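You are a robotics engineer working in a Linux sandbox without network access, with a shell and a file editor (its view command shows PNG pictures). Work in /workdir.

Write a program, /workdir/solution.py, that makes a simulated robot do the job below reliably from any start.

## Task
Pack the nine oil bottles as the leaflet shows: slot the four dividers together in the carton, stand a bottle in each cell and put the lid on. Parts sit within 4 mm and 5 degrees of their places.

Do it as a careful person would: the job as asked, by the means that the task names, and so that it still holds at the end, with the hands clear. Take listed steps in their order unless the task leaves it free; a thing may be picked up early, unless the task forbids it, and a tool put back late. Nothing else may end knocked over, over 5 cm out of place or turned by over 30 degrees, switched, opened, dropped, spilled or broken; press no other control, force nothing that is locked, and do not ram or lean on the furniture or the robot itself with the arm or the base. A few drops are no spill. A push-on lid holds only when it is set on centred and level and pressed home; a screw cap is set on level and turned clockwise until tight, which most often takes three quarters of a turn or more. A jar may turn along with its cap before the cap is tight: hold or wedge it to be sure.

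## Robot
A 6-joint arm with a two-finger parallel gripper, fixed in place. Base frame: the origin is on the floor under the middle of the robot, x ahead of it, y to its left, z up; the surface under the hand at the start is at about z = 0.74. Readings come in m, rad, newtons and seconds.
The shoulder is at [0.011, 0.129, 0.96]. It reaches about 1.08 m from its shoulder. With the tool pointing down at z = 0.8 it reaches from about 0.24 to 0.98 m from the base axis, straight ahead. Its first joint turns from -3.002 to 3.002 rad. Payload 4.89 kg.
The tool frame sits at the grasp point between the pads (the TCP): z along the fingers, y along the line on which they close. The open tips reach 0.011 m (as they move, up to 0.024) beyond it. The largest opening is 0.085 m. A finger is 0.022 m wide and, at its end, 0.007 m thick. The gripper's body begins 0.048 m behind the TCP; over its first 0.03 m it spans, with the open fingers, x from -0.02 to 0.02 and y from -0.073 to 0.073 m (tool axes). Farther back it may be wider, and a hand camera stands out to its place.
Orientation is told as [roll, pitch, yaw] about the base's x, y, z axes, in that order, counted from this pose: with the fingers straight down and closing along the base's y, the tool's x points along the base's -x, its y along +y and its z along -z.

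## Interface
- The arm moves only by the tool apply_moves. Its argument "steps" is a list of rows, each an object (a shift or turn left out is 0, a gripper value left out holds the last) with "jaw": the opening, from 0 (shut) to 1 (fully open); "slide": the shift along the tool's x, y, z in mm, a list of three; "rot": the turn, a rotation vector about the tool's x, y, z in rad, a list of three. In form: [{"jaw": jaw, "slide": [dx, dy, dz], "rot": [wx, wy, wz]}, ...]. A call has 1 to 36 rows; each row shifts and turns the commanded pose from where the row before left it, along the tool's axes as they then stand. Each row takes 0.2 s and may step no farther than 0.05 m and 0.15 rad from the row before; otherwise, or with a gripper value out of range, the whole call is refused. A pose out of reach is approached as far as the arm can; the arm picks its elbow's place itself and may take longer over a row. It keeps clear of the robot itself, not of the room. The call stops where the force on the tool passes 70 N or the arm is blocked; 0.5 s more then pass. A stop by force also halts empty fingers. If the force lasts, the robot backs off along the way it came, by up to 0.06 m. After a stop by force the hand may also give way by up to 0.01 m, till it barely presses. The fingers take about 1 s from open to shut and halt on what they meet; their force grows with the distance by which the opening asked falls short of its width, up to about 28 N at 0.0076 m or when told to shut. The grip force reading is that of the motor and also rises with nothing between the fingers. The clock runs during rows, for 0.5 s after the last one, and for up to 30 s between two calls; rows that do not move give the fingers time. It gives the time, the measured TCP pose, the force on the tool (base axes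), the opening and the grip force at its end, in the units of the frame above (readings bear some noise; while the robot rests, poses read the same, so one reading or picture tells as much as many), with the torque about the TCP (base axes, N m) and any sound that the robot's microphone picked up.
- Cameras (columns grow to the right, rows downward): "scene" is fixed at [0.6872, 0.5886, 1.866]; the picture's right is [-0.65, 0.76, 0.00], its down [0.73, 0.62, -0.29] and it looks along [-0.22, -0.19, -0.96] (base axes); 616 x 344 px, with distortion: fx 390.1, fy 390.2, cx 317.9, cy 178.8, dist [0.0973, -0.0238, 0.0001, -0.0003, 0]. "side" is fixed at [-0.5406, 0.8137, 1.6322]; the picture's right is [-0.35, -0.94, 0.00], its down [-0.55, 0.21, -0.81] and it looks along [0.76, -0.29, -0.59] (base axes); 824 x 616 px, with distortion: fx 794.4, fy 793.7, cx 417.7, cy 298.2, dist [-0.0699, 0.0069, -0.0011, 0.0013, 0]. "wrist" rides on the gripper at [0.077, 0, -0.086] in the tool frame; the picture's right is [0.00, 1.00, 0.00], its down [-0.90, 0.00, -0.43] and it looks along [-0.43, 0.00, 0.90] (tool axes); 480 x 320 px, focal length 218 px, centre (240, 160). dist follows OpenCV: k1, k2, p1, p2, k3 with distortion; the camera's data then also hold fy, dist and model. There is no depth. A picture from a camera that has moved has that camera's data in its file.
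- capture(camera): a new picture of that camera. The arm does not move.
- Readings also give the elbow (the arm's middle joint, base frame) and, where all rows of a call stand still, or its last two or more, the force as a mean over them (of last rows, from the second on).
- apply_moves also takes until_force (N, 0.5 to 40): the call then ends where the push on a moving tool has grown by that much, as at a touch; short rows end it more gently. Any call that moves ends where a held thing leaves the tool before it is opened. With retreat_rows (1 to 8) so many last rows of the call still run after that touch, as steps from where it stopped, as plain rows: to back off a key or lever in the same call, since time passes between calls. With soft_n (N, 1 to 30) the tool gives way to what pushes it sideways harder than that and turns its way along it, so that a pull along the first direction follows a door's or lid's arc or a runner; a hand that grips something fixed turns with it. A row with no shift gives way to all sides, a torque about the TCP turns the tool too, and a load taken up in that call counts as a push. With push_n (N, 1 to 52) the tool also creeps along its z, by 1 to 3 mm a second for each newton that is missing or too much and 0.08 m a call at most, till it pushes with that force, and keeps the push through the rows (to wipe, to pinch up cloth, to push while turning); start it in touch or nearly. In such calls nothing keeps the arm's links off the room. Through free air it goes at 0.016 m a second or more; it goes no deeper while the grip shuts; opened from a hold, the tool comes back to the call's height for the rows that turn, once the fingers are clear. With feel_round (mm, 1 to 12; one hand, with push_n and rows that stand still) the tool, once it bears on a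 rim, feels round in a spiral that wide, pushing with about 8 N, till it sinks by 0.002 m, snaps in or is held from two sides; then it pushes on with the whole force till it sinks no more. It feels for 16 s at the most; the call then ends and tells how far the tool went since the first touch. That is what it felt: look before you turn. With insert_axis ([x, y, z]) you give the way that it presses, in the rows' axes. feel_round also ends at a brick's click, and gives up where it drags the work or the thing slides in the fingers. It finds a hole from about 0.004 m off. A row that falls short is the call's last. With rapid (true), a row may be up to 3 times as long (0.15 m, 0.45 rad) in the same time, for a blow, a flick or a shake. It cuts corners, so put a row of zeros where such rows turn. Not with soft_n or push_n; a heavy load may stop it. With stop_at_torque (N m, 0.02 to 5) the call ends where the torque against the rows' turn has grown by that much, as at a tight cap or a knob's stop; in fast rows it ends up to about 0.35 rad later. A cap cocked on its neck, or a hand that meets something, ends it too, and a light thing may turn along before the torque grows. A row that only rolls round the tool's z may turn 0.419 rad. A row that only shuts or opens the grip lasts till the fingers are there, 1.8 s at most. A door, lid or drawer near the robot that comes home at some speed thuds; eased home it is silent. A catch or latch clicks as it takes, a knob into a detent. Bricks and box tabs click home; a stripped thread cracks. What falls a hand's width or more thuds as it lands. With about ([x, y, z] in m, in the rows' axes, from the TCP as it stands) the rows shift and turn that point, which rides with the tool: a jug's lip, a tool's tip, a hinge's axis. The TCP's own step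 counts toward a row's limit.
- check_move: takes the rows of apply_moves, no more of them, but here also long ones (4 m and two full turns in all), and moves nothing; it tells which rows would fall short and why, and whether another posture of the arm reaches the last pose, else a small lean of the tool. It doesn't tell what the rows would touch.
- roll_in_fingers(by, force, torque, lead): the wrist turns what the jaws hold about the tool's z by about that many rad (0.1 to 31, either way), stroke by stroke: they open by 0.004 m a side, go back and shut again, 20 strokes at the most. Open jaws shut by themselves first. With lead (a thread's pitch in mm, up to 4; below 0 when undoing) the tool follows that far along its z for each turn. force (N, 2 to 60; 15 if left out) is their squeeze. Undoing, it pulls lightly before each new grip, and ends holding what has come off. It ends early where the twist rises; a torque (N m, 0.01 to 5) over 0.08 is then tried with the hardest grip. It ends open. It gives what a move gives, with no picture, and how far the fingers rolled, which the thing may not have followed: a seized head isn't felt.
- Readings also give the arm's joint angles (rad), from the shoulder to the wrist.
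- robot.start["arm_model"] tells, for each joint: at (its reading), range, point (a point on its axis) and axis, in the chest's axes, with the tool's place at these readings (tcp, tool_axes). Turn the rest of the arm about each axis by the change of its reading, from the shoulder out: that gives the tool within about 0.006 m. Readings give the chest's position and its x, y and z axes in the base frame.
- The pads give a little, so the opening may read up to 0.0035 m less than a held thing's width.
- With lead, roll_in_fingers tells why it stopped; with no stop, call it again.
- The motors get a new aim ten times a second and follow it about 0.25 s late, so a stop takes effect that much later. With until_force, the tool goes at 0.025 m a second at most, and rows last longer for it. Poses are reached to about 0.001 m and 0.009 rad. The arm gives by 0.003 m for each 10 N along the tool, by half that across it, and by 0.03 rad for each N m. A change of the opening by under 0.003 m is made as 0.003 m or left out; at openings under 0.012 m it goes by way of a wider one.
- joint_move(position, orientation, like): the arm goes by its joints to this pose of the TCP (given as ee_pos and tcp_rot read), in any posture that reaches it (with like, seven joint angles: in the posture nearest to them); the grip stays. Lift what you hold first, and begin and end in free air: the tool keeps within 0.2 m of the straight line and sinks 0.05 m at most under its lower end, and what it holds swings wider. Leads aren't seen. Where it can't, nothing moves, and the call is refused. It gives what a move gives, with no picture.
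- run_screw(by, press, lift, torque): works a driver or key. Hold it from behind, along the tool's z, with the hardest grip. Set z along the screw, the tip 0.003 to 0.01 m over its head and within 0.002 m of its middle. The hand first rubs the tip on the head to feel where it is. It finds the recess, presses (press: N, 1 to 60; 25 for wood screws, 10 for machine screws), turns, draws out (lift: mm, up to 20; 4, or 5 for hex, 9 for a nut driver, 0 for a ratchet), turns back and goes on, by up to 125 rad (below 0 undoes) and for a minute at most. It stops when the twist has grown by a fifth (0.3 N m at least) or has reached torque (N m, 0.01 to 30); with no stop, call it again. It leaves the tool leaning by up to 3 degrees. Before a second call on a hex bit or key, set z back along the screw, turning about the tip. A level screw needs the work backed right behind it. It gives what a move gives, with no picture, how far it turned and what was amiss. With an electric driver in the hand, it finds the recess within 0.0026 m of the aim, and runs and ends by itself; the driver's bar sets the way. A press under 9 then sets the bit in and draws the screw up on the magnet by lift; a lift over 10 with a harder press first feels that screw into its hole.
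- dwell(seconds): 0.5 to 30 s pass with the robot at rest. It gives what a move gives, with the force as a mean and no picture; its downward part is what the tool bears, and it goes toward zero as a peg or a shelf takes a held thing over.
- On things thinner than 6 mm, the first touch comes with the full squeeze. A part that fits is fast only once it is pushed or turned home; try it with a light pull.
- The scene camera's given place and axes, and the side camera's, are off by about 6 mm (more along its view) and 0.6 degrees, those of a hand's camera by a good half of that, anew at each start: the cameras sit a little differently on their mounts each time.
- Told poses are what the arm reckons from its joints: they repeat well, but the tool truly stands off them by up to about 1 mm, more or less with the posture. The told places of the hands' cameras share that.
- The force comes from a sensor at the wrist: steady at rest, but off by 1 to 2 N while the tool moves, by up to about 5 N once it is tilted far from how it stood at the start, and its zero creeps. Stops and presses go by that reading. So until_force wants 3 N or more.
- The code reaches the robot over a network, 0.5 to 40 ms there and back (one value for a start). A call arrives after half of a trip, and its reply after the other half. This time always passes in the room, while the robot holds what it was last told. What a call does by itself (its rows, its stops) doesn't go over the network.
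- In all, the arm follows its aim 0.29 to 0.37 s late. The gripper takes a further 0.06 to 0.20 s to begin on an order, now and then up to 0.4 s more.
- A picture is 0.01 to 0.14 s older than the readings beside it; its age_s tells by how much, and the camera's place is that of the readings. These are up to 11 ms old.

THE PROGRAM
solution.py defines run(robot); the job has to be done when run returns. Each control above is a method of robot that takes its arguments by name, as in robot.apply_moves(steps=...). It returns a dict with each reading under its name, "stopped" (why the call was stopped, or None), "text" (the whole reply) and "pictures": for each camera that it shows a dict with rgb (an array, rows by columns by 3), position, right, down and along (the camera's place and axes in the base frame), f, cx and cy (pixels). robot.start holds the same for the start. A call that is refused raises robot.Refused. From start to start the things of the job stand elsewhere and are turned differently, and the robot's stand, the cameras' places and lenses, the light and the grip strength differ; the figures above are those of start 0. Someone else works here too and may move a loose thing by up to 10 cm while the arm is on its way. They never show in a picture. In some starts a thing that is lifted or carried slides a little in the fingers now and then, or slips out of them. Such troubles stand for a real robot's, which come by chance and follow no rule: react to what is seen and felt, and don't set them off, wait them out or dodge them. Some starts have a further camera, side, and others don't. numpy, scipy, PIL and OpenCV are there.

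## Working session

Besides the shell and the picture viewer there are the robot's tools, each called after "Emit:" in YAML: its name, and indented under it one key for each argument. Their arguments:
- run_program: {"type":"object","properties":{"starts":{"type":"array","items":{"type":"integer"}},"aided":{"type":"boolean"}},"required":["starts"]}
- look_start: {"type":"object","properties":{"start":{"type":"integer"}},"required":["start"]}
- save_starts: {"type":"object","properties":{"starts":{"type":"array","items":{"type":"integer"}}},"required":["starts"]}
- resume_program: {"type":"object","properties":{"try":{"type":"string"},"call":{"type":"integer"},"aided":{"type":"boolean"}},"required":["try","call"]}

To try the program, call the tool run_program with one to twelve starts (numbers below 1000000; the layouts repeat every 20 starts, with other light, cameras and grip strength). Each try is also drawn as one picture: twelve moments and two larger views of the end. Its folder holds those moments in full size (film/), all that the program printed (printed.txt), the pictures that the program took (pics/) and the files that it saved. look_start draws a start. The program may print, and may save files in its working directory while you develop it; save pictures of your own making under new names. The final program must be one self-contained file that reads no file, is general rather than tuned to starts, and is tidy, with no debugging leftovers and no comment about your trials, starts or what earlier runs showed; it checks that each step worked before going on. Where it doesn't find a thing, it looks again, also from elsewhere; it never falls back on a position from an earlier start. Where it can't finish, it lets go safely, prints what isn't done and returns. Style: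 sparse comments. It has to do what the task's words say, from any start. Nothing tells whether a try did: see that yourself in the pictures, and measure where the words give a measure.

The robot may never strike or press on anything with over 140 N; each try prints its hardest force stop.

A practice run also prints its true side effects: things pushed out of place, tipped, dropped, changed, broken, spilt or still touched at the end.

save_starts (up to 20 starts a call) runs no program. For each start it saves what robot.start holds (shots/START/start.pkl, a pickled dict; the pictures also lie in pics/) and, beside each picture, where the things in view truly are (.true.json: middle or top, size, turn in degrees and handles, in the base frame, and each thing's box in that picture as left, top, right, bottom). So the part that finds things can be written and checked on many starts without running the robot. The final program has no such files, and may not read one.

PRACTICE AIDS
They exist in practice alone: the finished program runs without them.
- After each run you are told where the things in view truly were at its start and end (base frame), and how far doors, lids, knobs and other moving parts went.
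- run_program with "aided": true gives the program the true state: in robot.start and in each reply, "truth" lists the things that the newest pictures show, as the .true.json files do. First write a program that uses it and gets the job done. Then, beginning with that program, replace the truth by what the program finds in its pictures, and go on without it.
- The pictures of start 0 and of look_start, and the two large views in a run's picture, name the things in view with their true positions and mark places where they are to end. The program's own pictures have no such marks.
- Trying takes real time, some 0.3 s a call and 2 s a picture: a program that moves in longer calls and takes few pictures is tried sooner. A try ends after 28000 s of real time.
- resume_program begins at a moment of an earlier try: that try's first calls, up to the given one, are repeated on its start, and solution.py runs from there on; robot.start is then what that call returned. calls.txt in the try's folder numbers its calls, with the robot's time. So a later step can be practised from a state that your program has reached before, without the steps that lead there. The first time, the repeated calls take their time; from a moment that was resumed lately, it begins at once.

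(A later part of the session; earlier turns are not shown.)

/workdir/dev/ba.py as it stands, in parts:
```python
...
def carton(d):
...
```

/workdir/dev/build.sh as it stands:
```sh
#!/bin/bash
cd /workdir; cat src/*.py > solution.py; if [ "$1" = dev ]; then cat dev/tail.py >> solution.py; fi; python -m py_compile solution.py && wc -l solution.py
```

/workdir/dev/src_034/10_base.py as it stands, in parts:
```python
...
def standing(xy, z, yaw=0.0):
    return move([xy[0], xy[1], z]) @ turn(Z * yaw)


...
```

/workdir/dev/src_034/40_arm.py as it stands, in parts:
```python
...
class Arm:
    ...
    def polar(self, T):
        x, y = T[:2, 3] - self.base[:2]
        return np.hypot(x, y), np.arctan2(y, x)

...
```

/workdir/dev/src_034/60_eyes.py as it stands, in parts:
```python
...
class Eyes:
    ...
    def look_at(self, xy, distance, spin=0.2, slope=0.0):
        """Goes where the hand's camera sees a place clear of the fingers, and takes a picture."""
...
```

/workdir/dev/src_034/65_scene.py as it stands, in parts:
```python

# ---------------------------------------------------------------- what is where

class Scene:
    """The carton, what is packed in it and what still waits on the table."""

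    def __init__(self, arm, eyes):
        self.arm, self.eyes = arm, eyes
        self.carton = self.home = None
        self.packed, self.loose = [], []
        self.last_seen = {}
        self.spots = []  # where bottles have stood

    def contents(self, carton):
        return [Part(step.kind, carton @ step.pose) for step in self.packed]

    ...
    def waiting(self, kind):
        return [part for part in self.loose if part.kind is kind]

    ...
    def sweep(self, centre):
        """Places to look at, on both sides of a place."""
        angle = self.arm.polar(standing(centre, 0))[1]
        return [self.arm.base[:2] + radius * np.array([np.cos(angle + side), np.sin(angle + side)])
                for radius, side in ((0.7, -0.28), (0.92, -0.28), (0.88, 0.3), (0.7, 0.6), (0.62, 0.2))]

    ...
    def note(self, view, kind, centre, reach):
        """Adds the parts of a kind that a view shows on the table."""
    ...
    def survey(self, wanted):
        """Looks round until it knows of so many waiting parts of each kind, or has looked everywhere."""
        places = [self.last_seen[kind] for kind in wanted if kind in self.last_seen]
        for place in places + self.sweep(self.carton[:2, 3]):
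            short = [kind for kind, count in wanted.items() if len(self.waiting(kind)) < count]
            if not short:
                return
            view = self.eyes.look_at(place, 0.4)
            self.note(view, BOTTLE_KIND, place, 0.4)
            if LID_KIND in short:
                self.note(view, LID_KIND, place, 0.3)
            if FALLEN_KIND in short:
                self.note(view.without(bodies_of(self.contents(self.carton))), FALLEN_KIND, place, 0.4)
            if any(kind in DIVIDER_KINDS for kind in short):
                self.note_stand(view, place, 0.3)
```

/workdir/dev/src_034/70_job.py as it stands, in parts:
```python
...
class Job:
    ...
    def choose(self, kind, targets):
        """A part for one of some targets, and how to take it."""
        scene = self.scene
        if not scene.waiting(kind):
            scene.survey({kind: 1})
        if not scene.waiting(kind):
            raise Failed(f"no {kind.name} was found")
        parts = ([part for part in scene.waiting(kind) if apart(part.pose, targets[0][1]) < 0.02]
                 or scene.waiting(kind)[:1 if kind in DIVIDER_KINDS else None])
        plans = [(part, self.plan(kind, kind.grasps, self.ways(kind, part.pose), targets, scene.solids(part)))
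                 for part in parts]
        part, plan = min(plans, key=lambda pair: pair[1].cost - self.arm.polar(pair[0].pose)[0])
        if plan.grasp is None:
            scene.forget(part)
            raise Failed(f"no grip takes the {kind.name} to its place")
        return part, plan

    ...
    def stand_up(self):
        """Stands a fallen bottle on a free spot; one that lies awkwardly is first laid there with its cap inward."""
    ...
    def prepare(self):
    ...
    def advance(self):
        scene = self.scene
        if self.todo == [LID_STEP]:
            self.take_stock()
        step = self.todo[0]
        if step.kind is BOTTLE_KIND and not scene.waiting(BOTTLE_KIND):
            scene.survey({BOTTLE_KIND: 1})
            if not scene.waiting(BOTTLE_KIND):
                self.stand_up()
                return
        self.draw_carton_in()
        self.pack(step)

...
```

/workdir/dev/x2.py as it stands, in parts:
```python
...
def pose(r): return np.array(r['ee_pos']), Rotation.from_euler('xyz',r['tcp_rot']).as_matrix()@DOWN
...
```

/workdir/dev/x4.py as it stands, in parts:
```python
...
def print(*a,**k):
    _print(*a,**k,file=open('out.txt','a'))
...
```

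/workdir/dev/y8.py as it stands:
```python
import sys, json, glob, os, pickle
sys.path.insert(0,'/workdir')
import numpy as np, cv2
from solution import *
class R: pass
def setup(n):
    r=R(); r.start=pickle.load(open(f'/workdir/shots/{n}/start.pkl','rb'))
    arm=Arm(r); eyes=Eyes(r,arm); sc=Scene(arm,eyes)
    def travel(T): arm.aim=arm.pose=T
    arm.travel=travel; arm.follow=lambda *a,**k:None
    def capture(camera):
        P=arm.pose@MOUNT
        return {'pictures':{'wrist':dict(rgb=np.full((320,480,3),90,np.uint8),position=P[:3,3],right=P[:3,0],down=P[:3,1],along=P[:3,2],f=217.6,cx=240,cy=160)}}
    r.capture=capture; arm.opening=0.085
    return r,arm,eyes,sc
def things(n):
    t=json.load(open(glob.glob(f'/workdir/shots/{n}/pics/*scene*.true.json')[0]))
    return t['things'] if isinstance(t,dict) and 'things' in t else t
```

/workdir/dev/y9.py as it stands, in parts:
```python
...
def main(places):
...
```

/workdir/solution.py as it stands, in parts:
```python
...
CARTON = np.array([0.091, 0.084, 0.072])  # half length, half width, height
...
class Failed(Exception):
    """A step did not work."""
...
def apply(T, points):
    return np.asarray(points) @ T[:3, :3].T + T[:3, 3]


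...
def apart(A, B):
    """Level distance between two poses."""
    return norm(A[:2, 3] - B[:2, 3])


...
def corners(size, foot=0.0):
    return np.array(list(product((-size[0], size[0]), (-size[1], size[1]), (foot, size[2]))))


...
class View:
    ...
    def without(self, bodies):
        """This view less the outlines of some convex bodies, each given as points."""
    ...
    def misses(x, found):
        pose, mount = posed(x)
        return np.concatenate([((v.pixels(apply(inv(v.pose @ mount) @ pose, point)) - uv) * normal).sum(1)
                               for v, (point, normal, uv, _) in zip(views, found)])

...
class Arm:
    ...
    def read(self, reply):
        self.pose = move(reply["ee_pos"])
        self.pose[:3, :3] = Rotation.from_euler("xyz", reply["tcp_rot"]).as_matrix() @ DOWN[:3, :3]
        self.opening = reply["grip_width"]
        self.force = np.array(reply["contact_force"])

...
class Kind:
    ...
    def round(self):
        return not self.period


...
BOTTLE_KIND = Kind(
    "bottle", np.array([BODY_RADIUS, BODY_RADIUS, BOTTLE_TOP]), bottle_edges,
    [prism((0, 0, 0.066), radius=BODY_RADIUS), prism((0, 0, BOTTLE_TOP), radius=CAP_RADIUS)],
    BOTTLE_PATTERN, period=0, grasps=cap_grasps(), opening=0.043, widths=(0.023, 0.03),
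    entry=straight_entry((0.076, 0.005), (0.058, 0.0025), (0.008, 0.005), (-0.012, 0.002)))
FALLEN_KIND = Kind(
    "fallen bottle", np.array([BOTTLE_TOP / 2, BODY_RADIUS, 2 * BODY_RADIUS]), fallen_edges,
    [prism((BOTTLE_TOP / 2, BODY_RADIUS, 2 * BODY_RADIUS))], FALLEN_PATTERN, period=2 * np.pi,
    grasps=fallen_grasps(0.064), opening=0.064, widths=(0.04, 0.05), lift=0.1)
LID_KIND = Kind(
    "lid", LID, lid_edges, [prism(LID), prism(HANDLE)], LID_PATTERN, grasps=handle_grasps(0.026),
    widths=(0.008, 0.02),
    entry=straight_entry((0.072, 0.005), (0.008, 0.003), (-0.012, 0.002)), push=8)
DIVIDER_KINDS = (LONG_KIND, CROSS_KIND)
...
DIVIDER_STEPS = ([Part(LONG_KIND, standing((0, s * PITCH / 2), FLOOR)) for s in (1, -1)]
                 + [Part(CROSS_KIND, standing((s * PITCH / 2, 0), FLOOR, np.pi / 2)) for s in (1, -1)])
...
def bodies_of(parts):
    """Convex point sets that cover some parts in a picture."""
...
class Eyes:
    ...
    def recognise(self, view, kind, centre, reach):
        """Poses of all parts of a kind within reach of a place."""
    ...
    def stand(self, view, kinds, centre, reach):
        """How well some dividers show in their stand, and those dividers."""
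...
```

View /tmp/m.png

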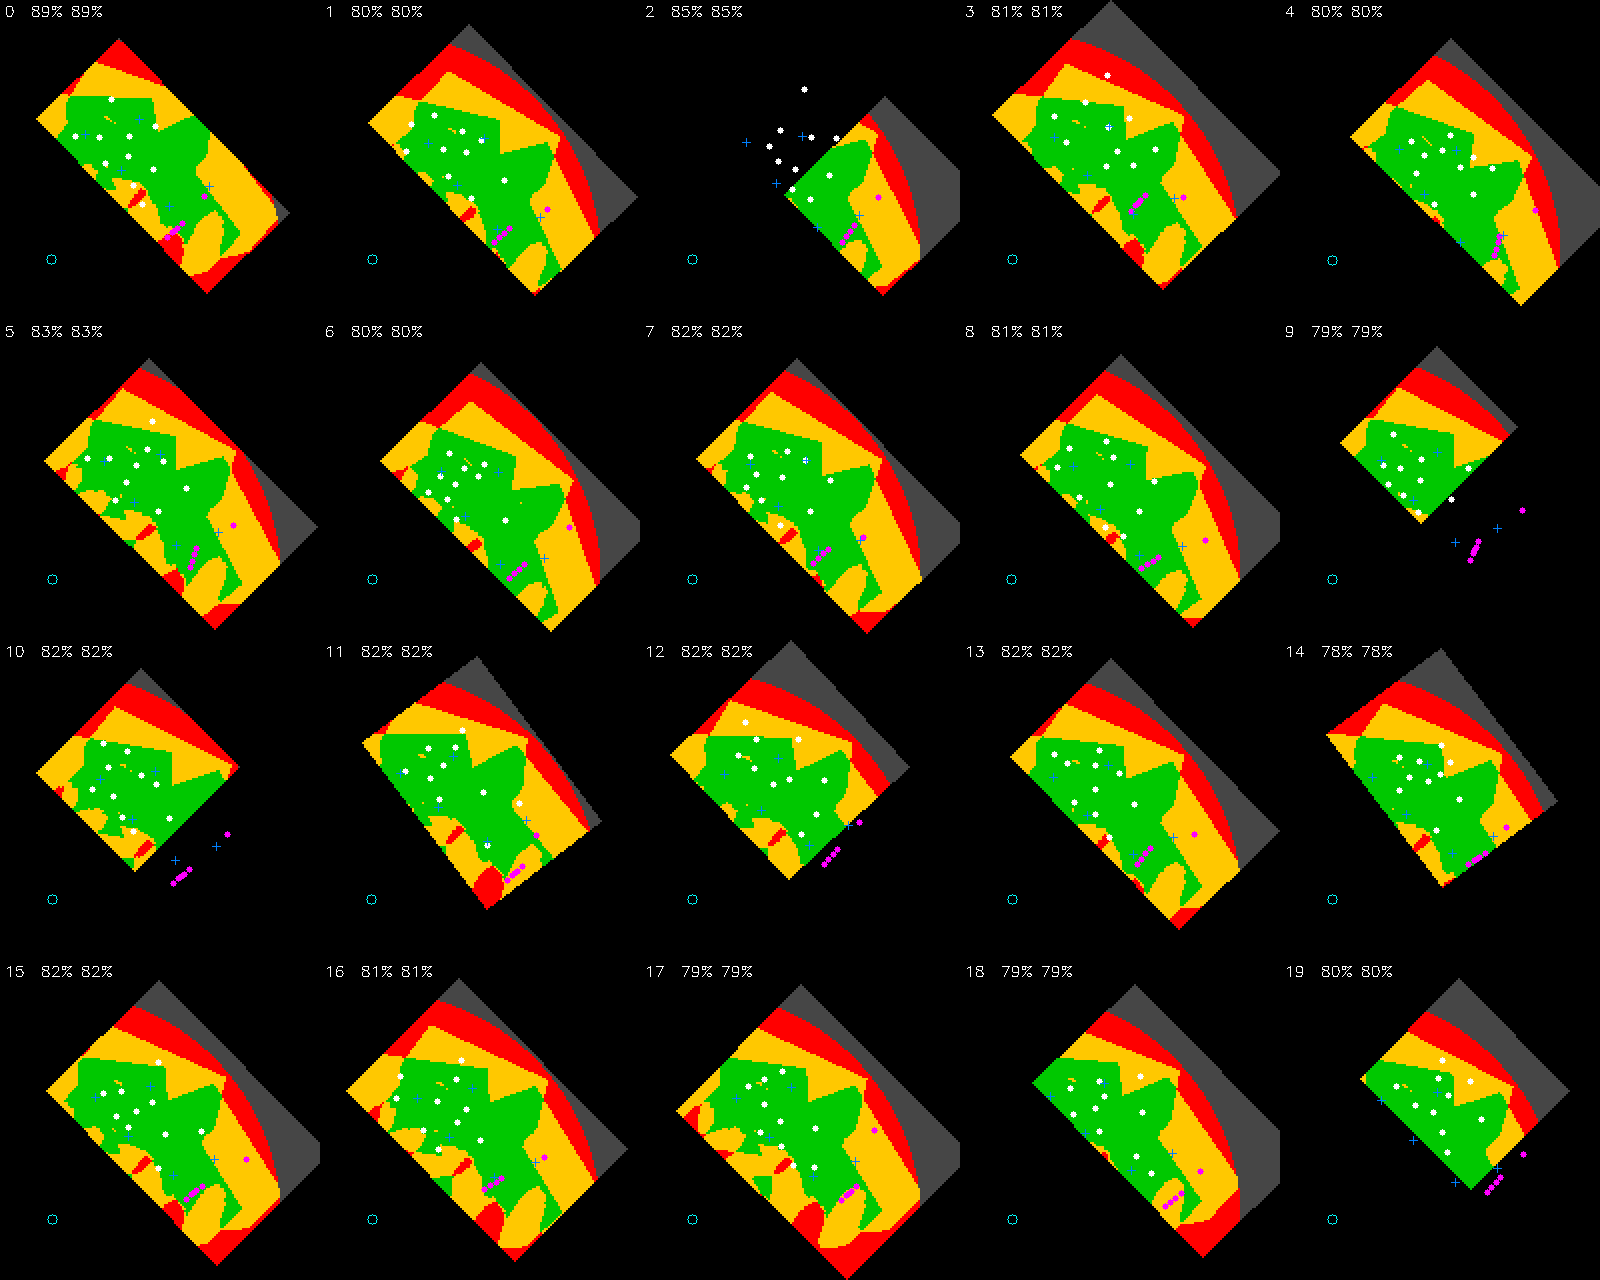

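```bash
cd /workdir/dev && cat > y10.py <<'EOF'
from y9 import *
extra=eval(sys.argv[1])
def places(sc,c):
    a=sc.arm.polar(standing(c,0))[1]
    return sc.sweep(c)[:5]+[sc.arm.base[:2]+r*np.array([np.cos(a+s),np.sin(a+s)]) for r,s in extra]
main(places)
r,arm,eyes,sc=setup(3)
for p in places(sc,np.array([.776,.552])):
    v=eyes.look_at(p,0.4); print('TCP r %.2f z %.2f  camera r %.2f z %.2f'%(arm.polar(arm.pose)[0],arm.pose[2,3],arm.polar(v.pose)[0],v.pose[2,3]))
EOF
python y10.py "[(1.04,0.55),(1.04,0.1),(1.04,-0.28),(0.55,-0.12),(0.55,0.55)]"
```

```text
TCP r 0.65 z 1.10  camera r 0.70 z 1.20
TCP r 0.87 z 1.10  camera r 0.92 z 1.20
TCP r 0.83 z 1.10  camera r 0.88 z 1.20
TCP r 0.65 z 1.10  camera r 0.70 z 1.20
TCP r 0.57 z 1.10  camera r 0.62 z 1.20
TCP r 0.93 z 1.08  camera r 0.96 z 1.19
TCP r 0.93 z 1.08  camera r 0.96 z 1.19
TCP r 0.93 z 1.08  camera r 0.96 z 1.19
TCP r 0.50 z 1.10  camera r 0.55 z 1.20
TCP r 0.50 z 1.10  camera r 0.55 z 1.20
```

View /tmp/m.png

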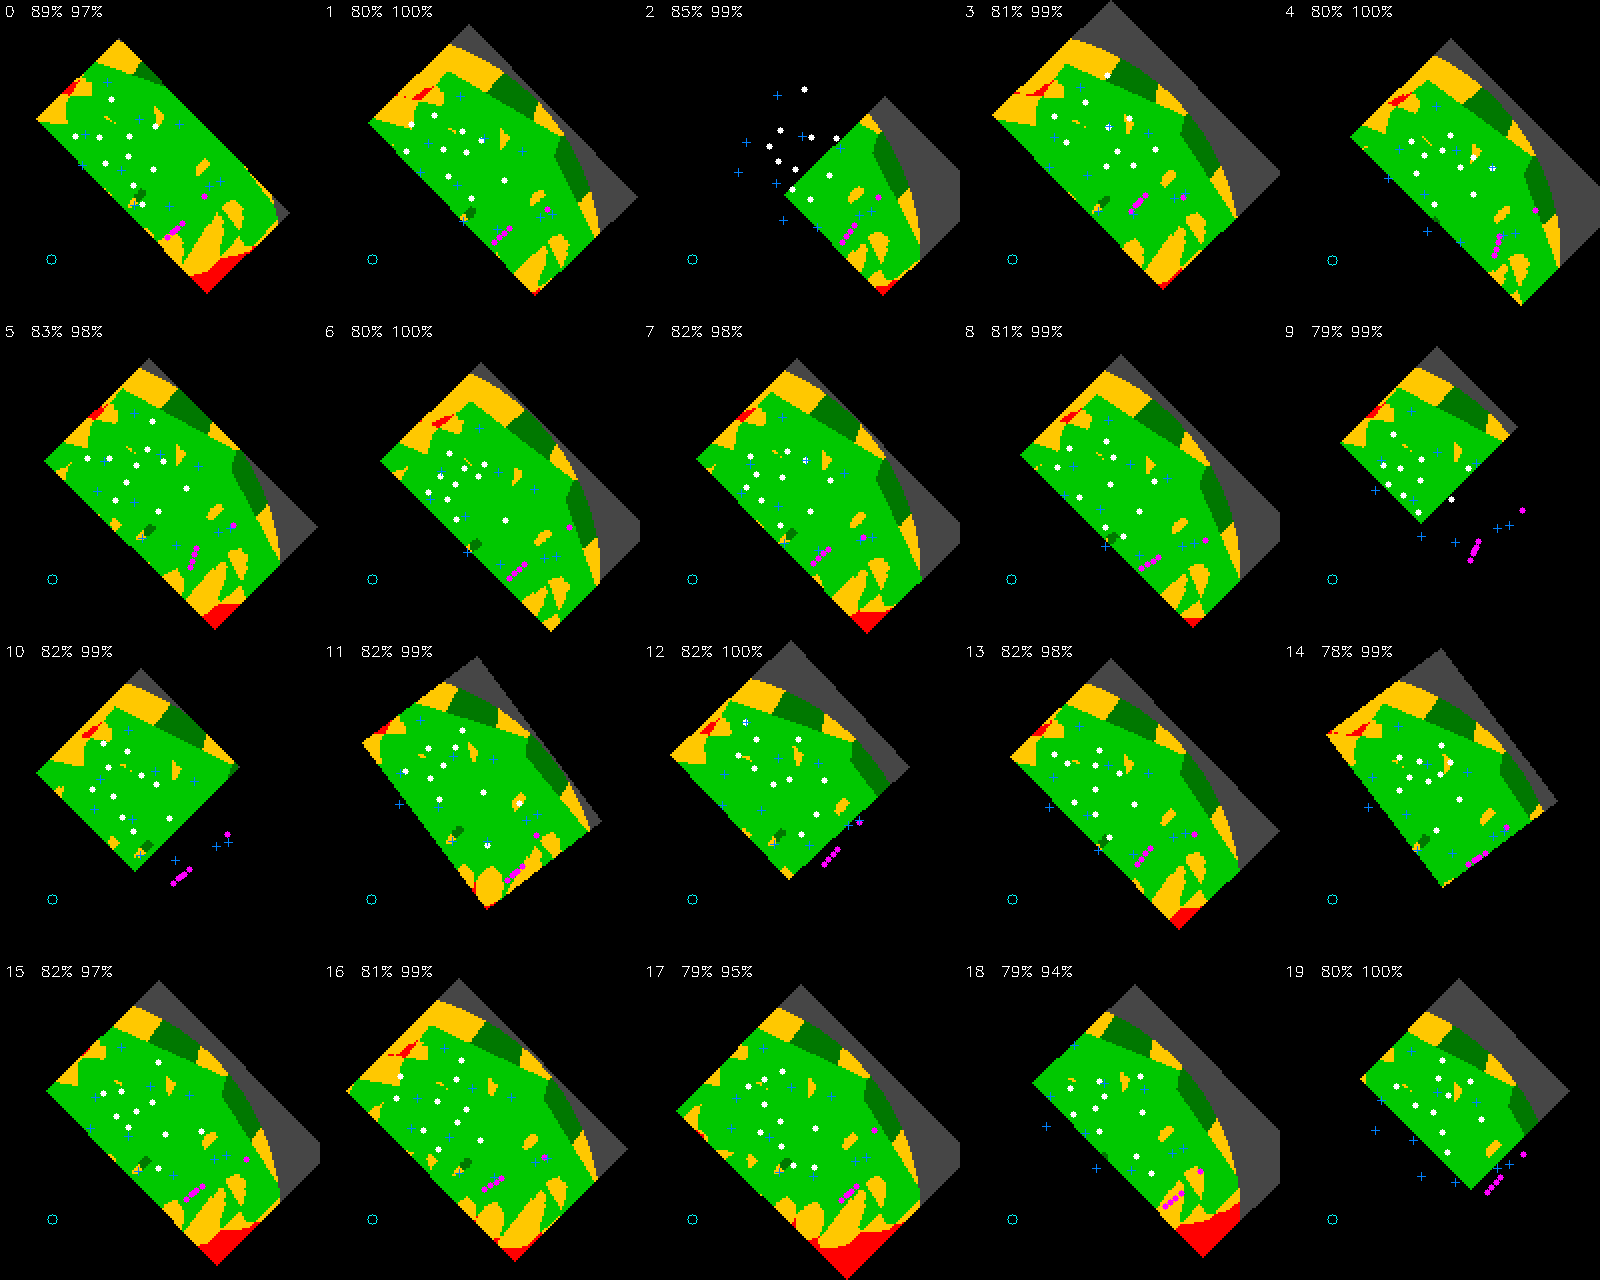

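```bash
cd /workdir && python - <<'EOF'
p='src/65_scene.py'; s=open(p).read()
def rep(a,b):
    global s
    assert s.count(a)==1,a
    s=s.replace(a,b)
rep('''# ---------------------------------------------------------------- what is where

''','''# ---------------------------------------------------------------- what is where

# Places to look at, as (distance from the base, angle from the carton): the middle of the table, then its margins.
SWEEP = [(0.7, -0.28), (0.92, -0.28), (0.88, 0.3), (0.7, 0.6), (0.62, 0.2),
         (1.04, 0.55), (1.04, 0.1), (1.04, -0.28), (0.55, -0.12), (0.55, 0.55)]
SPINS = (0.2, 1.1, -0.7)  # of the camera; a search that failed is repeated with the next


''')
rep('''        self.spots = []  # where bottles have stood
''','''        self.spots = []  # where bottles have stood
        self.misses = Counter()  # failed searches for each kind
''')
rep('''        """Places to look at, on both sides of a place."""
''','')
rep('''                for radius, side in ((0.7, -0.28), (0.92, -0.28), (0.88, 0.3), (0.7, 0.6), (0.62, 0.2))]''','''                for radius, side in SWEEP]''')
rep('''            view = self.eyes.look_at(place, 0.4)
''','''            view = self.eyes.look_at(place, 0.4, SPINS[self.misses[short[0]] % len(SPINS)])
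''')
s=s.rstrip('\n')+'''

    def finds(self, kind):
        """Whether a part of a kind waits on the table; looks for one if none is known."""
        self.survey({kind: 1})
        self.misses[kind] += not self.waiting(kind)
        return bool(self.waiting(kind))
'''
open(p,'w').write(s)
p='src/70_job.py'; s=open(p).read()
rep('''        if not scene.waiting(kind):
            scene.survey({kind: 1})
        if not scene.waiting(kind):
            raise Failed(f"no {kind.name} was found")''','''        if not scene.finds(kind):
            raise Failed(f"no {kind.name} was found")''')
rep('''        if step.kind is BOTTLE_KIND and not scene.waiting(BOTTLE_KIND):
            scene.survey({BOTTLE_KIND: 1})
            if not scene.waiting(BOTTLE_KIND):
                self.stand_up()
                return
''','''        if step.kind is BOTTLE_KIND and not scene.finds(BOTTLE_KIND):
            if not scene.finds(FALLEN_KIND):
                raise Failed("no bottle was found, standing or fallen")
            self.stand_up()
            return
''')
open(p,'w').write(s)
EOF
cat > dev/tail_look.py <<'EOF'


def run(robot):
    job = Job(robot)
    job.prepare()
    sc, eyes = job.scene, job.eyes
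    print('t', robot.dwell(seconds=0.5)['time'], Counter(p.kind.name for p in sc.loose))
    known = list(sc.loose)
    for spin in SPINS:
        seen = Counter(); odd = []
        for k, place in enumerate(sc.sweep(sc.carton[:2, 3])):
            view = eyes.look_at(place, 0.4, spin)
            for kind, reach in ((BOTTLE_KIND, 0.4), (LID_KIND, 0.3), (FALLEN_KIND, 0.4)):
                for pose in eyes.recognise(view, kind, place, reach):
                    same = [i for i, p in enumerate(known) if p.kind is kind and apart(p.pose, pose) < 0.015]
                    if same:
                        seen[same[0]] += 1
                    else:
                        odd.append((k, kind.name, pose[:2, 3].round(3).tolist()))
            kinds = [s.kind for s in DIVIDER_STEPS]
            for ks in (kinds, kinds[3:]):
                score, parts = eyes.stand(view.without([apply(sc.carton, corners(CARTON))]), ks, place, 0.3)
                d = min(apart(parts[0].pose, p.pose) for p in known if p.kind in DIVIDER_KINDS)
                if score > 0.6 and d > 0.03:
                    odd.append((k, 'st%d' % len(ks), round(float(score), 2), parts[0].pose[:2, 3].round(2).tolist()))
        print(spin, [seen[i] for i, p in enumerate(known) if p.kind not in DIVIDER_KINDS], odd)
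EOF
cat src/*.py dev/tail_look.py > solution.py && python -m py_compile solution.py && awk 'length>120' src/*.py
```

```text
(no output)
```

Emit:
run_program:
  starts: [303,311,300,304,302,18]
  aided: true

```text
start 303: the program ran to its end; ended at 326 s after 125 calls; force stops 0; side effects: none; picture: runs/035_start303/film.png
truly, at the start (base frame, m): bottle carton middle [0.776, 0.552, 0.776], turned 136.0 degrees; long divider middle [0.657, 0.244, 0.778], turned -42.0 degrees; cross divider middle [0.702, 0.295, 0.778], turned -42.0 degrees; long divider middle [0.679, 0.27, 0.778], turned -42.0 degrees; cross divider middle [0.725, 0.32, 0.778], turned -42.0 degrees; oil bottle middle [0.543, 0.661, 0.794], turned 18.0 degrees; oil bottle middle [0.271, 0.719, 0.794], turned -14.0 degrees; oil bottle middle [0.531, 0.467, 0.794], turned 37.0 degrees; oil bottle middle [0.667, 0.47, 0.794], turned 130.0 degrees; oil bottle middle [0.589, 0.541, 0.794], turned -81.0 degrees; oil bottle middle [0.331, 0.588, 0.794], turned 123.0 degrees; oil bottle middle [0.648, 0.706, 0.794], turned -141.0 degrees; oil bottle middle [0.536, 0.921, 0.794], turned 31.0 degrees; oil bottle middle [0.425, 0.788, 0.794], turned -6.0 degrees; carton lid middle [0.917, 0.31, 0.789], turned 137.0 degrees; divider stand middle [0.691, 0.282, 0.752], turned -42.0 degrees
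truly, at the end (base frame, m): bottle carton middle [0.776, 0.552, 0.776], turned 136.0 degrees; long divider middle [0.657, 0.244, 0.778], turned -42.0 degrees; cross divider middle [0.702, 0.295, 0.778], turned -42.0 degrees; long divider middle [0.679, 0.27, 0.778], turned -42.0 degrees; cross divider middle [0.725, 0.32, 0.778], turned -42.0 degrees; oil bottle middle [0.543, 0.661, 0.794], turned 18.0 degrees; oil bottle middle [0.271, 0.719, 0.794], turned -14.0 degrees; oil bottle middle [0.531, 0.467, 0.794], turned 37.0 degrees; oil bottle middle [0.667, 0.47, 0.794], turned 130.0 degrees; oil bottle middle [0.589, 0.541, 0.794], turned -81.0 degrees; oil bottle middle [0.331, 0.588, 0.794], turned 123.0 degrees; oil bottle middle [0.648, 0.706, 0.794], turned -141.0 degrees; oil bottle middle [0.536, 0.921, 0.794], turned 31.0 degrees; oil bottle middle [0.425, 0.788, 0.794], turned -6.0 degrees; carton lid middle [0.917, 0.31, 0.789], turned 137.0 degrees
t 75.7 Counter({'bottle': 9, 'long divider': 2, 'cross divider': 2, 'lid': 1})
0.2 [4, 7, 7, 2, 3, 3, 4, 3, 2, 4] [(2, 'st1', 0.75, [0.84, 0.63]), (5, 'fallen bottle', [0.672, 0.69]), (5, 'fallen bottle', [0.663, 0.662]), (6, 'st1', 0.8, [0.86, 0.62])]
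1.1 [3, 5, 2, 3, 4, 4, 4, 3, 2, 3] [(5, 'fallen bottle', [0.678, 0.69]), (5, 'fallen bottle', [0.563, 0.634]), (6, 'st1', 0.81, [0.86, 0.62]), (9, 'fallen bottle', [0.622, 0.543])]
-0.7 [5, 3, 5, 3, 3, 5, 3, 4, 2, 3] [(6, 'st1', 0.78, [0.91, 0.65])]

start 311: the program ran to its end; ended at 326 s after 125 calls; force stops 0; side effects: none; picture: runs/035_start311/film.png
truly, at the start (base frame, m): bottle carton middle [0.619, 0.538, 0.776], turned -140.0 degrees; long divider middle [0.735, 0.096, 0.778], turned -47.0 degrees; cross divider middle [0.785, 0.143, 0.778], turned -47.0 degrees; long divider middle [0.76, 0.12, 0.778], turned -47.0 degrees; cross divider middle [0.81, 0.166, 0.778], turned -47.0 degrees; oil bottle middle [0.638, 0.273, 0.794], turned -161.0 degrees; oil bottle middle [0.417, 0.67, 0.794], turned 53.0 degrees; oil bottle middle [0.344, 0.756, 0.794], turned 121.0 degrees; oil bottle middle [0.796, 0.481, 0.794], turned -145.0 degrees; oil bottle middle [0.353, 0.605, 0.794], turned 62.0 degrees; oil bottle middle [0.478, 0.761, 0.794], turned 171.0 degrees; oil bottle middle [0.395, 0.502, 0.794], turned -31.0 degrees; oil bottle middle [0.51, 0.845, 0.794], turned 120.0 degrees; oil bottle middle [0.225, 0.64, 0.794], turned -170.0 degrees; carton lid middle [0.882, 0.322, 0.789], turned -20.0 degrees
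truly, at the end (base frame, m): bottle carton middle [0.619, 0.538, 0.776], turned -140.0 degrees; long divider middle [0.735, 0.096, 0.778], turned -47.0 degrees; cross divider middle [0.785, 0.143, 0.778], turned -47.0 degrees; long divider middle [0.76, 0.12, 0.778], turned -47.0 degrees; cross divider middle [0.81, 0.166, 0.778], turned -47.0 degrees; oil bottle middle [0.638, 0.273, 0.794], turned -161.0 degrees; oil bottle middle [0.417, 0.67, 0.794], turned 53.0 degrees; oil bottle middle [0.344, 0.756, 0.794], turned 121.0 degrees; oil bottle middle [0.796, 0.481, 0.794], turned -145.0 degrees; oil bottle middle [0.353, 0.605, 0.794], turned 62.0 degrees; oil bottle middle [0.478, 0.761, 0.794], turned 171.0 degrees; oil bottle middle [0.395, 0.502, 0.794], turned -31.0 degrees; oil bottle middle [0.51, 0.845, 0.794], turned 120.0 degrees; oil bottle middle [0.225, 0.64, 0.794], turned -170.0 degrees; carton lid middle [0.882, 0.322, 0.789], turned -20.0 degrees
t 76.8 Counter({'bottle': 9, 'long divider': 2, 'cross divider': 2, 'lid': 1})
0.2 [4, 5, 3, 3, 3, 4, 5, 3, 4, 3] [(1, 'st1', 0.84, [0.87, 0.55]), (2, 'lid', [0.614, 0.547]), (2, 'st1', 0.65, [0.74, 0.67]), (6, 'st1', 0.83, [0.84, 0.59]), (7, 'st1', 0.81, [0.87, 0.55]), (8, 'st1', 0.83, [0.71, 0.12])]
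1.1 [4, 3, 3, 6, 5, 4, 4, 3, 3, 3] [(1, 'st4', 0.64, [0.84, 0.19]), (2, 'st1', 0.61, [0.73, 0.67]), (6, 'st1', 0.84, [0.85, 0.57]), (7, 'st1', 0.87, [0.88, 0.54]), (8, 'lid', [0.604, 0.531]), (8, 'st1', 0.66, [0.77, 0.2])]
-0.7 [3, 5, 2, 4, 4, 3, 5, 4, 6, 2] [(6, 'st1', 0.87, [0.85, 0.57]), (7, 'st1', 0.87, [0.88, 0.54]), (8, 'st1', 0.62, [0.52, 0.05]), (9, 'fallen bottle', [0.418, 0.643])]

start 300: the program ran to its end; ended at 342 s after 140 calls; force stops 0; side effects: none; picture: runs/035_start300/film.png
truly, at the start (base frame, m): bottle carton middle [0.568, 0.452, 0.776], turned -47.0 degrees; long divider middle [0.637, 0.113, 0.778], turned -47.0 degrees; cross divider middle [0.687, 0.159, 0.778], turned -47.0 degrees; long divider middle [0.662, 0.136, 0.778], turned -47.0 degrees; cross divider middle [0.712, 0.182, 0.778], turned -47.0 degrees; oil bottle middle [0.356, 0.802, 0.794], turned -64.0 degrees; oil bottle middle [0.44, 0.517, 0.794], turned 123.0 degrees; oil bottle middle [0.448, 0.615, 0.794], turned -64.0 degrees; oil bottle middle [0.513, 0.277, 0.794], turned -100.0 degrees; oil bottle middle [0.177, 0.616, 0.794], turned -22.0 degrees; oil bottle middle [0.326, 0.483, 0.794], turned -82.0 degrees; oil bottle middle [0.468, 0.371, 0.794], turned -135.0 degrees; oil bottle middle [0.296, 0.614, 0.794], turned -86.0 degrees; oil bottle middle [0.576, 0.666, 0.794], turned -141.0 degrees; carton lid middle [0.822, 0.32, 0.789], turned -65.0 degrees
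truly, at the end (base frame, m): bottle carton middle [0.568, 0.452, 0.776], turned -47.0 degrees; long divider middle [0.637, 0.113, 0.778], turned -47.0 degrees; cross divider middle [0.687, 0.159, 0.778], turned -47.0 degrees; long divider middle [0.662, 0.136, 0.778], turned -47.0 degrees; cross divider middle [0.712, 0.182, 0.778], turned -47.0 degrees; oil bottle middle [0.356, 0.802, 0.794], turned -64.0 degrees; oil bottle middle [0.44, 0.517, 0.794], turned 123.0 degrees; oil bottle middle [0.448, 0.615, 0.794], turned -64.0 degrees; oil bottle middle [0.513, 0.277, 0.794], turned -100.0 degrees; oil bottle middle [0.177, 0.616, 0.794], turned -22.0 degrees; oil bottle middle [0.326, 0.483, 0.794], turned -82.0 degrees; oil bottle middle [0.468, 0.371, 0.794], turned -135.0 degrees; oil bottle middle [0.296, 0.614, 0.794], turned -86.0 degrees; oil bottle middle [0.576, 0.666, 0.794], turned -141.0 degrees; carton lid middle [0.822, 0.32, 0.789], turned -65.0 degrees
t 98.6 Counter({'bottle': 9, 'long divider': 2, 'cross divider': 2, 'lid': 1})
0.2 [6, 5, 4, 4, 3, 4, 4, 4, 2, 3] [(1, 'st4', 0.7, [0.74, 0.2]), (2, 'st1', 0.89, [0.69, 0.64]), (6, 'st1', 0.88, [0.71, 0.64]), (7, 'st1', 0.76, [0.75, 0.58]), (8, 'lid', [0.581, 0.458])]
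1.1 [2, 3, 4, 4, 4, 4, 4, 3, 2, 3] [(2, 'st1', 0.83, [0.68, 0.64]), (3, 'fallen bottle', [0.489, 0.342]), (4, 'st1', 0.73, [0.67, 0.61]), (5, 'fallen bottle', [0.358, 0.742]), (5, 'st1', 0.81, [0.54, 0.91]), (6, 'st1', 0.88, [0.7, 0.64]), (7, 'st1', 0.74, [0.75, 0.58])]
-0.7 [5, 2, 4, 6, 3, 3, 4, 3, 2, 3] [(1, 'st4', 0.65, [0.74, 0.21]), (2, 'fallen bottle', [0.145, 0.605]), (2, 'st1', 0.85, [0.68, 0.64]), (3, 'fallen bottle', [0.488, 0.341]), (5, 'st1', 0.61, [0.54, 0.91]), (6, 'st1', 0.9, [0.7, 0.64]), (7, 'st1', 0.8, [0.75, 0.58]), (8, 'fallen bottle', [0.585, 0.701])]

start 304: the program ran to its end; ended at 325 s after 125 calls; force stops 0; side effects: none; picture: runs/035_start304/film.png
truly, at the start (base frame, m): bottle carton middle [0.765, 0.328, 0.776], turned -44.0 degrees; long divider middle [0.871, 0.02, 0.778], turned -16.0 degrees; cross divider middle [0.89, 0.085, 0.778], turned -16.0 degrees; long divider middle [0.88, 0.053, 0.778], turned -16.0 degrees; cross divider middle [0.899, 0.118, 0.778], turned -16.0 degrees; oil bottle middle [0.484, 0.432, 0.794], turned -3.0 degrees; oil bottle middle [0.653, 0.622, 0.794], turned -146.0 degrees; oil bottle middle [0.523, 0.52, 0.794], turned -119.0 degrees; oil bottle middle [0.861, 0.458, 0.794], turned 153.0 degrees; oil bottle middle [0.704, 0.46, 0.794], turned -139.0 degrees; oil bottle middle [0.571, 0.278, 0.794], turned -26.0 degrees; oil bottle middle [0.613, 0.547, 0.794], turned -92.0 degrees; oil bottle middle [0.769, 0.512, 0.794], turned 135.0 degrees; oil bottle middle [0.459, 0.593, 0.794], turned 140.0 degrees; carton lid middle [1.077, 0.249, 0.789], turned 73.0 degrees
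truly, at the end (base frame, m): bottle carton middle [0.765, 0.328, 0.776], turned -44.0 degrees; long divider middle [0.871, 0.02, 0.778], turned -16.0 degrees; cross divider middle [0.89, 0.085, 0.778], turned -16.0 degrees; long divider middle [0.88, 0.053, 0.778], turned -16.0 degrees; cross divider middle [0.899, 0.118, 0.778], turned -16.0 degrees; oil bottle middle [0.484, 0.432, 0.794], turned -3.0 degrees; oil bottle middle [0.653, 0.622, 0.794], turned -146.0 degrees; oil bottle middle [0.523, 0.52, 0.794], turned -119.0 degrees; oil bottle middle [0.861, 0.458, 0.794], turned 153.0 degrees; oil bottle middle [0.704, 0.46, 0.794], turned -139.0 degrees; oil bottle middle [0.571, 0.278, 0.794], turned -26.0 degrees; oil bottle middle [0.613, 0.547, 0.794], turned -92.0 degrees; oil bottle middle [0.769, 0.512, 0.794], turned 135.0 degrees; oil bottle middle [0.459, 0.593, 0.794], turned 140.0 degrees; carton lid middle [1.077, 0.249, 0.789], turned 73.0 degrees
t 75.1 Counter({'bottle': 9, 'long divider': 2, 'cross divider': 2, 'lid': 1})
0.2 [7, 5, 4, 3, 4, 4, 4, 5, 5, 5] [(2, 'fallen bottle', [0.554, 0.249]), (2, 'st1', 0.81, [0.87, 0.54]), (4, 'fallen bottle', [0.77, 0.493]), (5, 'fallen bottle', [0.439, 0.566]), (5, 'st1', 0.74, [0.77, 0.66]), (6, 'st1', 0.82, [0.89, 0.54])]
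1.1 [5, 5, 3, 2, 4, 5, 4, 4, 4, 3] [(2, 'st1', 0.78, [0.85, 0.56]), (5, 'st1', 0.68, [0.76, 0.66]), (6, 'st1', 0.87, [0.89, 0.53]), (8, 'st1', 1.14, [0.86, 0.09])]
-0.7 [5, 6, 4, 2, 4, 4, 4, 5, 3, 5] [(0, 'fallen bottle', [0.873, 0.491]), (2, 'st1', 0.7, [0.78, 0.64]), (5, 'st1', 0.68, [0.77, 0.66]), (6, 'fallen bottle', [0.57, 0.67]), (6, 'st1', 0.88, [0.89, 0.53]), (9, 'fallen bottle', [0.586, 0.557])]

start 302: the program ran to its end; ended at 329 s after 125 calls; force stops 0; side effects: none; picture: runs/035_start302/film.png
truly, at the start (base frame, m): bottle carton middle [0.745, 0.424, 0.776], turned -44.0 degrees; long divider middle [0.813, 0.089, 0.778], turned -37.0 degrees; cross divider middle [0.854, 0.144, 0.778], turned -37.0 degrees; long divider middle [0.833, 0.116, 0.778], turned -37.0 degrees; cross divider middle [0.874, 0.171, 0.778], turned -37.0 degrees; oil bottle middle [0.783, 0.605, 0.794], turned -15.0 degrees; oil bottle middle [0.658, 0.612, 0.794], turned -80.0 degrees; oil bottle middle [0.651, 0.305, 0.794], turned -113.0 degrees; oil bottle middle [0.491, 0.491, 0.794], turned -12.0 degrees; oil bottle middle [0.621, 0.851, 0.794], turned -38.0 degrees; oil bottle middle [0.504, 0.646, 0.794], turned 41.0 degrees; oil bottle middle [0.449, 0.569, 0.794], turned 89.0 degrees; oil bottle middle [0.577, 0.451, 0.794], turned 21.0 degrees; oil bottle middle [0.562, 0.351, 0.794], turned -157.0 degrees; carton lid middle [0.99, 0.311, 0.789], turned -32.0 degrees
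truly, at the end (base frame, m): bottle carton middle [0.745, 0.424, 0.776], turned -44.0 degrees; long divider middle [0.813, 0.089, 0.778], turned -37.0 degrees; cross divider middle [0.854, 0.144, 0.778], turned -37.0 degrees; long divider middle [0.833, 0.116, 0.778], turned -37.0 degrees; cross divider middle [0.874, 0.171, 0.778], turned -37.0 degrees; oil bottle middle [0.783, 0.605, 0.794], turned -15.0 degrees; oil bottle middle [0.658, 0.612, 0.794], turned -80.0 degrees; oil bottle middle [0.651, 0.305, 0.794], turned -113.0 degrees; oil bottle middle [0.491, 0.491, 0.794], turned -12.0 degrees; oil bottle middle [0.621, 0.851, 0.794], turned -38.0 degrees; oil bottle middle [0.504, 0.646, 0.794], turned 41.0 degrees; oil bottle middle [0.449, 0.569, 0.794], turned 89.0 degrees; oil bottle middle [0.577, 0.451, 0.794], turned 21.0 degrees; oil bottle middle [0.562, 0.351, 0.794], turned -157.0 degrees; carton lid middle [0.99, 0.311, 0.789], turned -32.0 degrees
t 77.2 Counter({'bottle': 9, 'long divider': 2, 'cross divider': 2, 'lid': 1})
0.2 [6, 6, 5, 5, 4, 2, 2, 3, 4, 4] [(2, 'fallen bottle', [0.649, 0.27]), (2, 'st1', 0.84, [0.92, 0.56]), (6, 'st1', 0.8, [0.94, 0.55])]
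1.1 [4, 2, 6, 5, 3, 3, 4, 2, 2, 3] [(3, 'fallen bottle', [0.579, 0.323]), (6, 'st1', 0.85, [0.94, 0.54])]
-0.7 [5, 4, 6, 5, 2, 3, 4, 2, 3, 5] [(0, 'fallen bottle', [0.47, 0.518]), (6, 'st1', 0.86, [0.94, 0.54]), (9, 'fallen bottle', [0.569, 0.488])]

start 18: the program ran to its end; ended at 325 s after 125 calls; force stops 0; side effects: none; picture: runs/035_start18/film.png
truly, at the start (base frame, m): bottle carton middle [0.713, 0.537, 0.776], turned -45.0 degrees; long divider middle [0.826, 0.066, 0.778], turned -51.0 degrees; cross divider middle [0.879, 0.109, 0.778], turned -51.0 degrees; long divider middle [0.853, 0.087, 0.778], turned -51.0 degrees; cross divider middle [0.906, 0.13, 0.778], turned -51.0 degrees; oil bottle middle [0.758, 0.233, 0.794], turned -102.0 degrees; oil bottle middle [0.498, 0.44, 0.794], turned -151.0 degrees; oil bottle middle [0.368, 0.525, 0.794], turned -177.0 degrees; oil bottle middle [0.521, 0.616, 0.794], turned 46.0 degrees; oil bottle middle [0.355, 0.657, 0.794], turned 136.0 degrees; oil bottle middle [0.681, 0.317, 0.794], turned 55.0 degrees; oil bottle middle [0.478, 0.555, 0.794], turned -24.0 degrees; oil bottle middle [0.498, 0.693, 0.794], turned 114.0 degrees; oil bottle middle [0.703, 0.718, 0.794], turned 133.0 degrees; carton lid middle [1.005, 0.245, 0.789], turned 38.0 degrees
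truly, at the end (base frame, m): bottle carton middle [0.713, 0.537, 0.776], turned -45.0 degrees; long divider middle [0.826, 0.066, 0.778], turned -51.0 degrees; cross divider middle [0.879, 0.109, 0.778], turned -51.0 degrees; long divider middle [0.853, 0.087, 0.778], turned -51.0 degrees; cross divider middle [0.906, 0.13, 0.778], turned -51.0 degrees; oil bottle middle [0.758, 0.233, 0.794], turned -102.0 degrees; oil bottle middle [0.498, 0.44, 0.794], turned -151.0 degrees; oil bottle middle [0.368, 0.525, 0.794], turned -177.0 degrees; oil bottle middle [0.521, 0.616, 0.794], turned 46.0 degrees; oil bottle middle [0.355, 0.657, 0.794], turned 136.0 degrees; oil bottle middle [0.681, 0.317, 0.794], turned 55.0 degrees; oil bottle middle [0.478, 0.555, 0.794], turned -24.0 degrees; oil bottle middle [0.498, 0.693, 0.794], turned 114.0 degrees; oil bottle middle [0.703, 0.718, 0.794], turned 133.0 degrees; carton lid middle [1.005, 0.245, 0.789], turned 38.0 degrees
t 77.2 Counter({'bottle': 9, 'long divider': 2, 'cross divider': 2, 'lid': 1})
0.2 [5, 3, 6, 5, 6, 5, 2, 3, 3, 3] [(6, 'st1', 0.85, [0.96, 0.53]), (7, 'fallen bottle', [0.682, 0.188]), (7, 'fallen bottle', [0.7, 0.165]), (7, 'st1', 0.86, [0.97, 0.5])]
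1.1 [4, 3, 4, 5, 4, 4, 3, 3, 4, 3] [(4, 'lid', [0.704, 0.533]), (6, 'st1', 0.84, [0.95, 0.53]), (8, 'st1', 0.71, [0.71, 0.06])]
-0.7 [3, 2, 4, 5, 4, 3, 2, 2, 5, 4] [(0, 'st1', 0.62, [0.69, 0.03]), (2, 'fallen bottle', [0.435, 0.475]), (5, 'fallen bottle', [0.357, 0.643]), (6, 'st1', 0.72, [0.86, 0.63]), (7, 'fallen bottle', [0.726, 0.239]), (7, 'fallen bottle', [0.678, 0.208]), (7, 'st4', 0.61, [0.96, 0.18]), (8, 'st1', 0.65, [0.58, 0.03])]
```

```bash
cd /workdir && python - <<'EOF'
p='src/65_scene.py'; s=open(p).read()
a='''                self.note(view.without(bodies_of(self.contents(self.carton))), FALLEN_KIND, place, 0.4)
'''
b='''                upright = self.contents(self.carton) + self.waiting(BOTTLE_KIND)
                self.note(view.without(bodies_of(upright)), FALLEN_KIND, place, 0.4)
'''
assert s.count(a)==1
open(p,'w').write(s.replace(a,b))
EOF
dev/build.sh && awk 'length>120' solution.py; diff dev/solution_034.py solution.py; python -m pyflakes solution.py 2>&1 | head
```

```text
1422 solution.py
309a310
>     """Of a wall that shows its outside the foot stands out against the table, of the others the rim."""
313c314,315
<         rows.append(side(axis, sign, CARTON, CARTON[2], RED, 28))
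---
>         z, colour = (0, WARM) if beyond > 0 else (CARTON[2], RED)
>         rows.append(side(axis, sign, CARTON, z, colour, 28))
318,319d319
<         if beyond > 0.025:
<             rows.append(side(axis, sign, CARTON, 0, WARM, 12))
887a888,893
> # Places to look at, as (distance from the base, angle from the carton): the middle of the table, then its margins.
> SWEEP = [(0.7, -0.28), (0.92, -0.28), (0.88, 0.3), (0.7, 0.6), (0.62, 0.2),
>          (1.04, 0.55), (1.04, 0.1), (1.04, -0.28), (0.55, -0.12), (0.55, 0.55)]
> SPINS = (0.2, 1.1, -0.7)  # of the camera; a search that failed is repeated with the next
> 
> 
896a903
>         self.misses = Counter()  # failed searches for each kind
914d920
<         """Places to look at, on both sides of a place."""
917c923
<                 for radius, side in ((0.7, -0.28), (0.92, -0.28), (0.88, 0.3), (0.7, 0.6), (0.62, 0.2))]
---
>                 for radius, side in SWEEP]
990c996
<             view = self.eyes.look_at(place, 0.4)
---
>             view = self.eyes.look_at(place, 0.4, SPINS[self.misses[short[0]] % len(SPINS)])
995c1001,1002
<                 self.note(view.without(bodies_of(self.contents(self.carton))), FALLEN_KIND, place, 0.4)
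---
>                 upright = self.contents(self.carton) + self.waiting(BOTTLE_KIND)
>                 self.note(view.without(bodies_of(upright)), FALLEN_KIND, place, 0.4)
998a1006,1011
>     def finds(self, kind):
>         """Whether a part of a kind waits on the table; looks for one if none is known."""
>         self.survey({kind: 1})
>         self.misses[kind] += not self.waiting(kind)
>         return bool(self.waiting(kind))
> 
1063,1065c1076
<         if not scene.waiting(kind):
<             scene.survey({kind: 1})
<         if not scene.waiting(kind):
---
>         if not scene.finds(kind):
1377,1381c1388,1392
<         if step.kind is BOTTLE_KIND and not scene.waiting(BOTTLE_KIND):
<             scene.survey({BOTTLE_KIND: 1})
<             if not scene.waiting(BOTTLE_KIND):
<                 self.stand_up()
<                 return
---
>         if step.kind is BOTTLE_KIND and not scene.finds(BOTTLE_KIND):
>             if not scene.finds(FALLEN_KIND):
>                 raise Failed("no bottle was found, standing or fallen")
>             self.stand_up()
>             return
python3.13: No module named pyflakes
```

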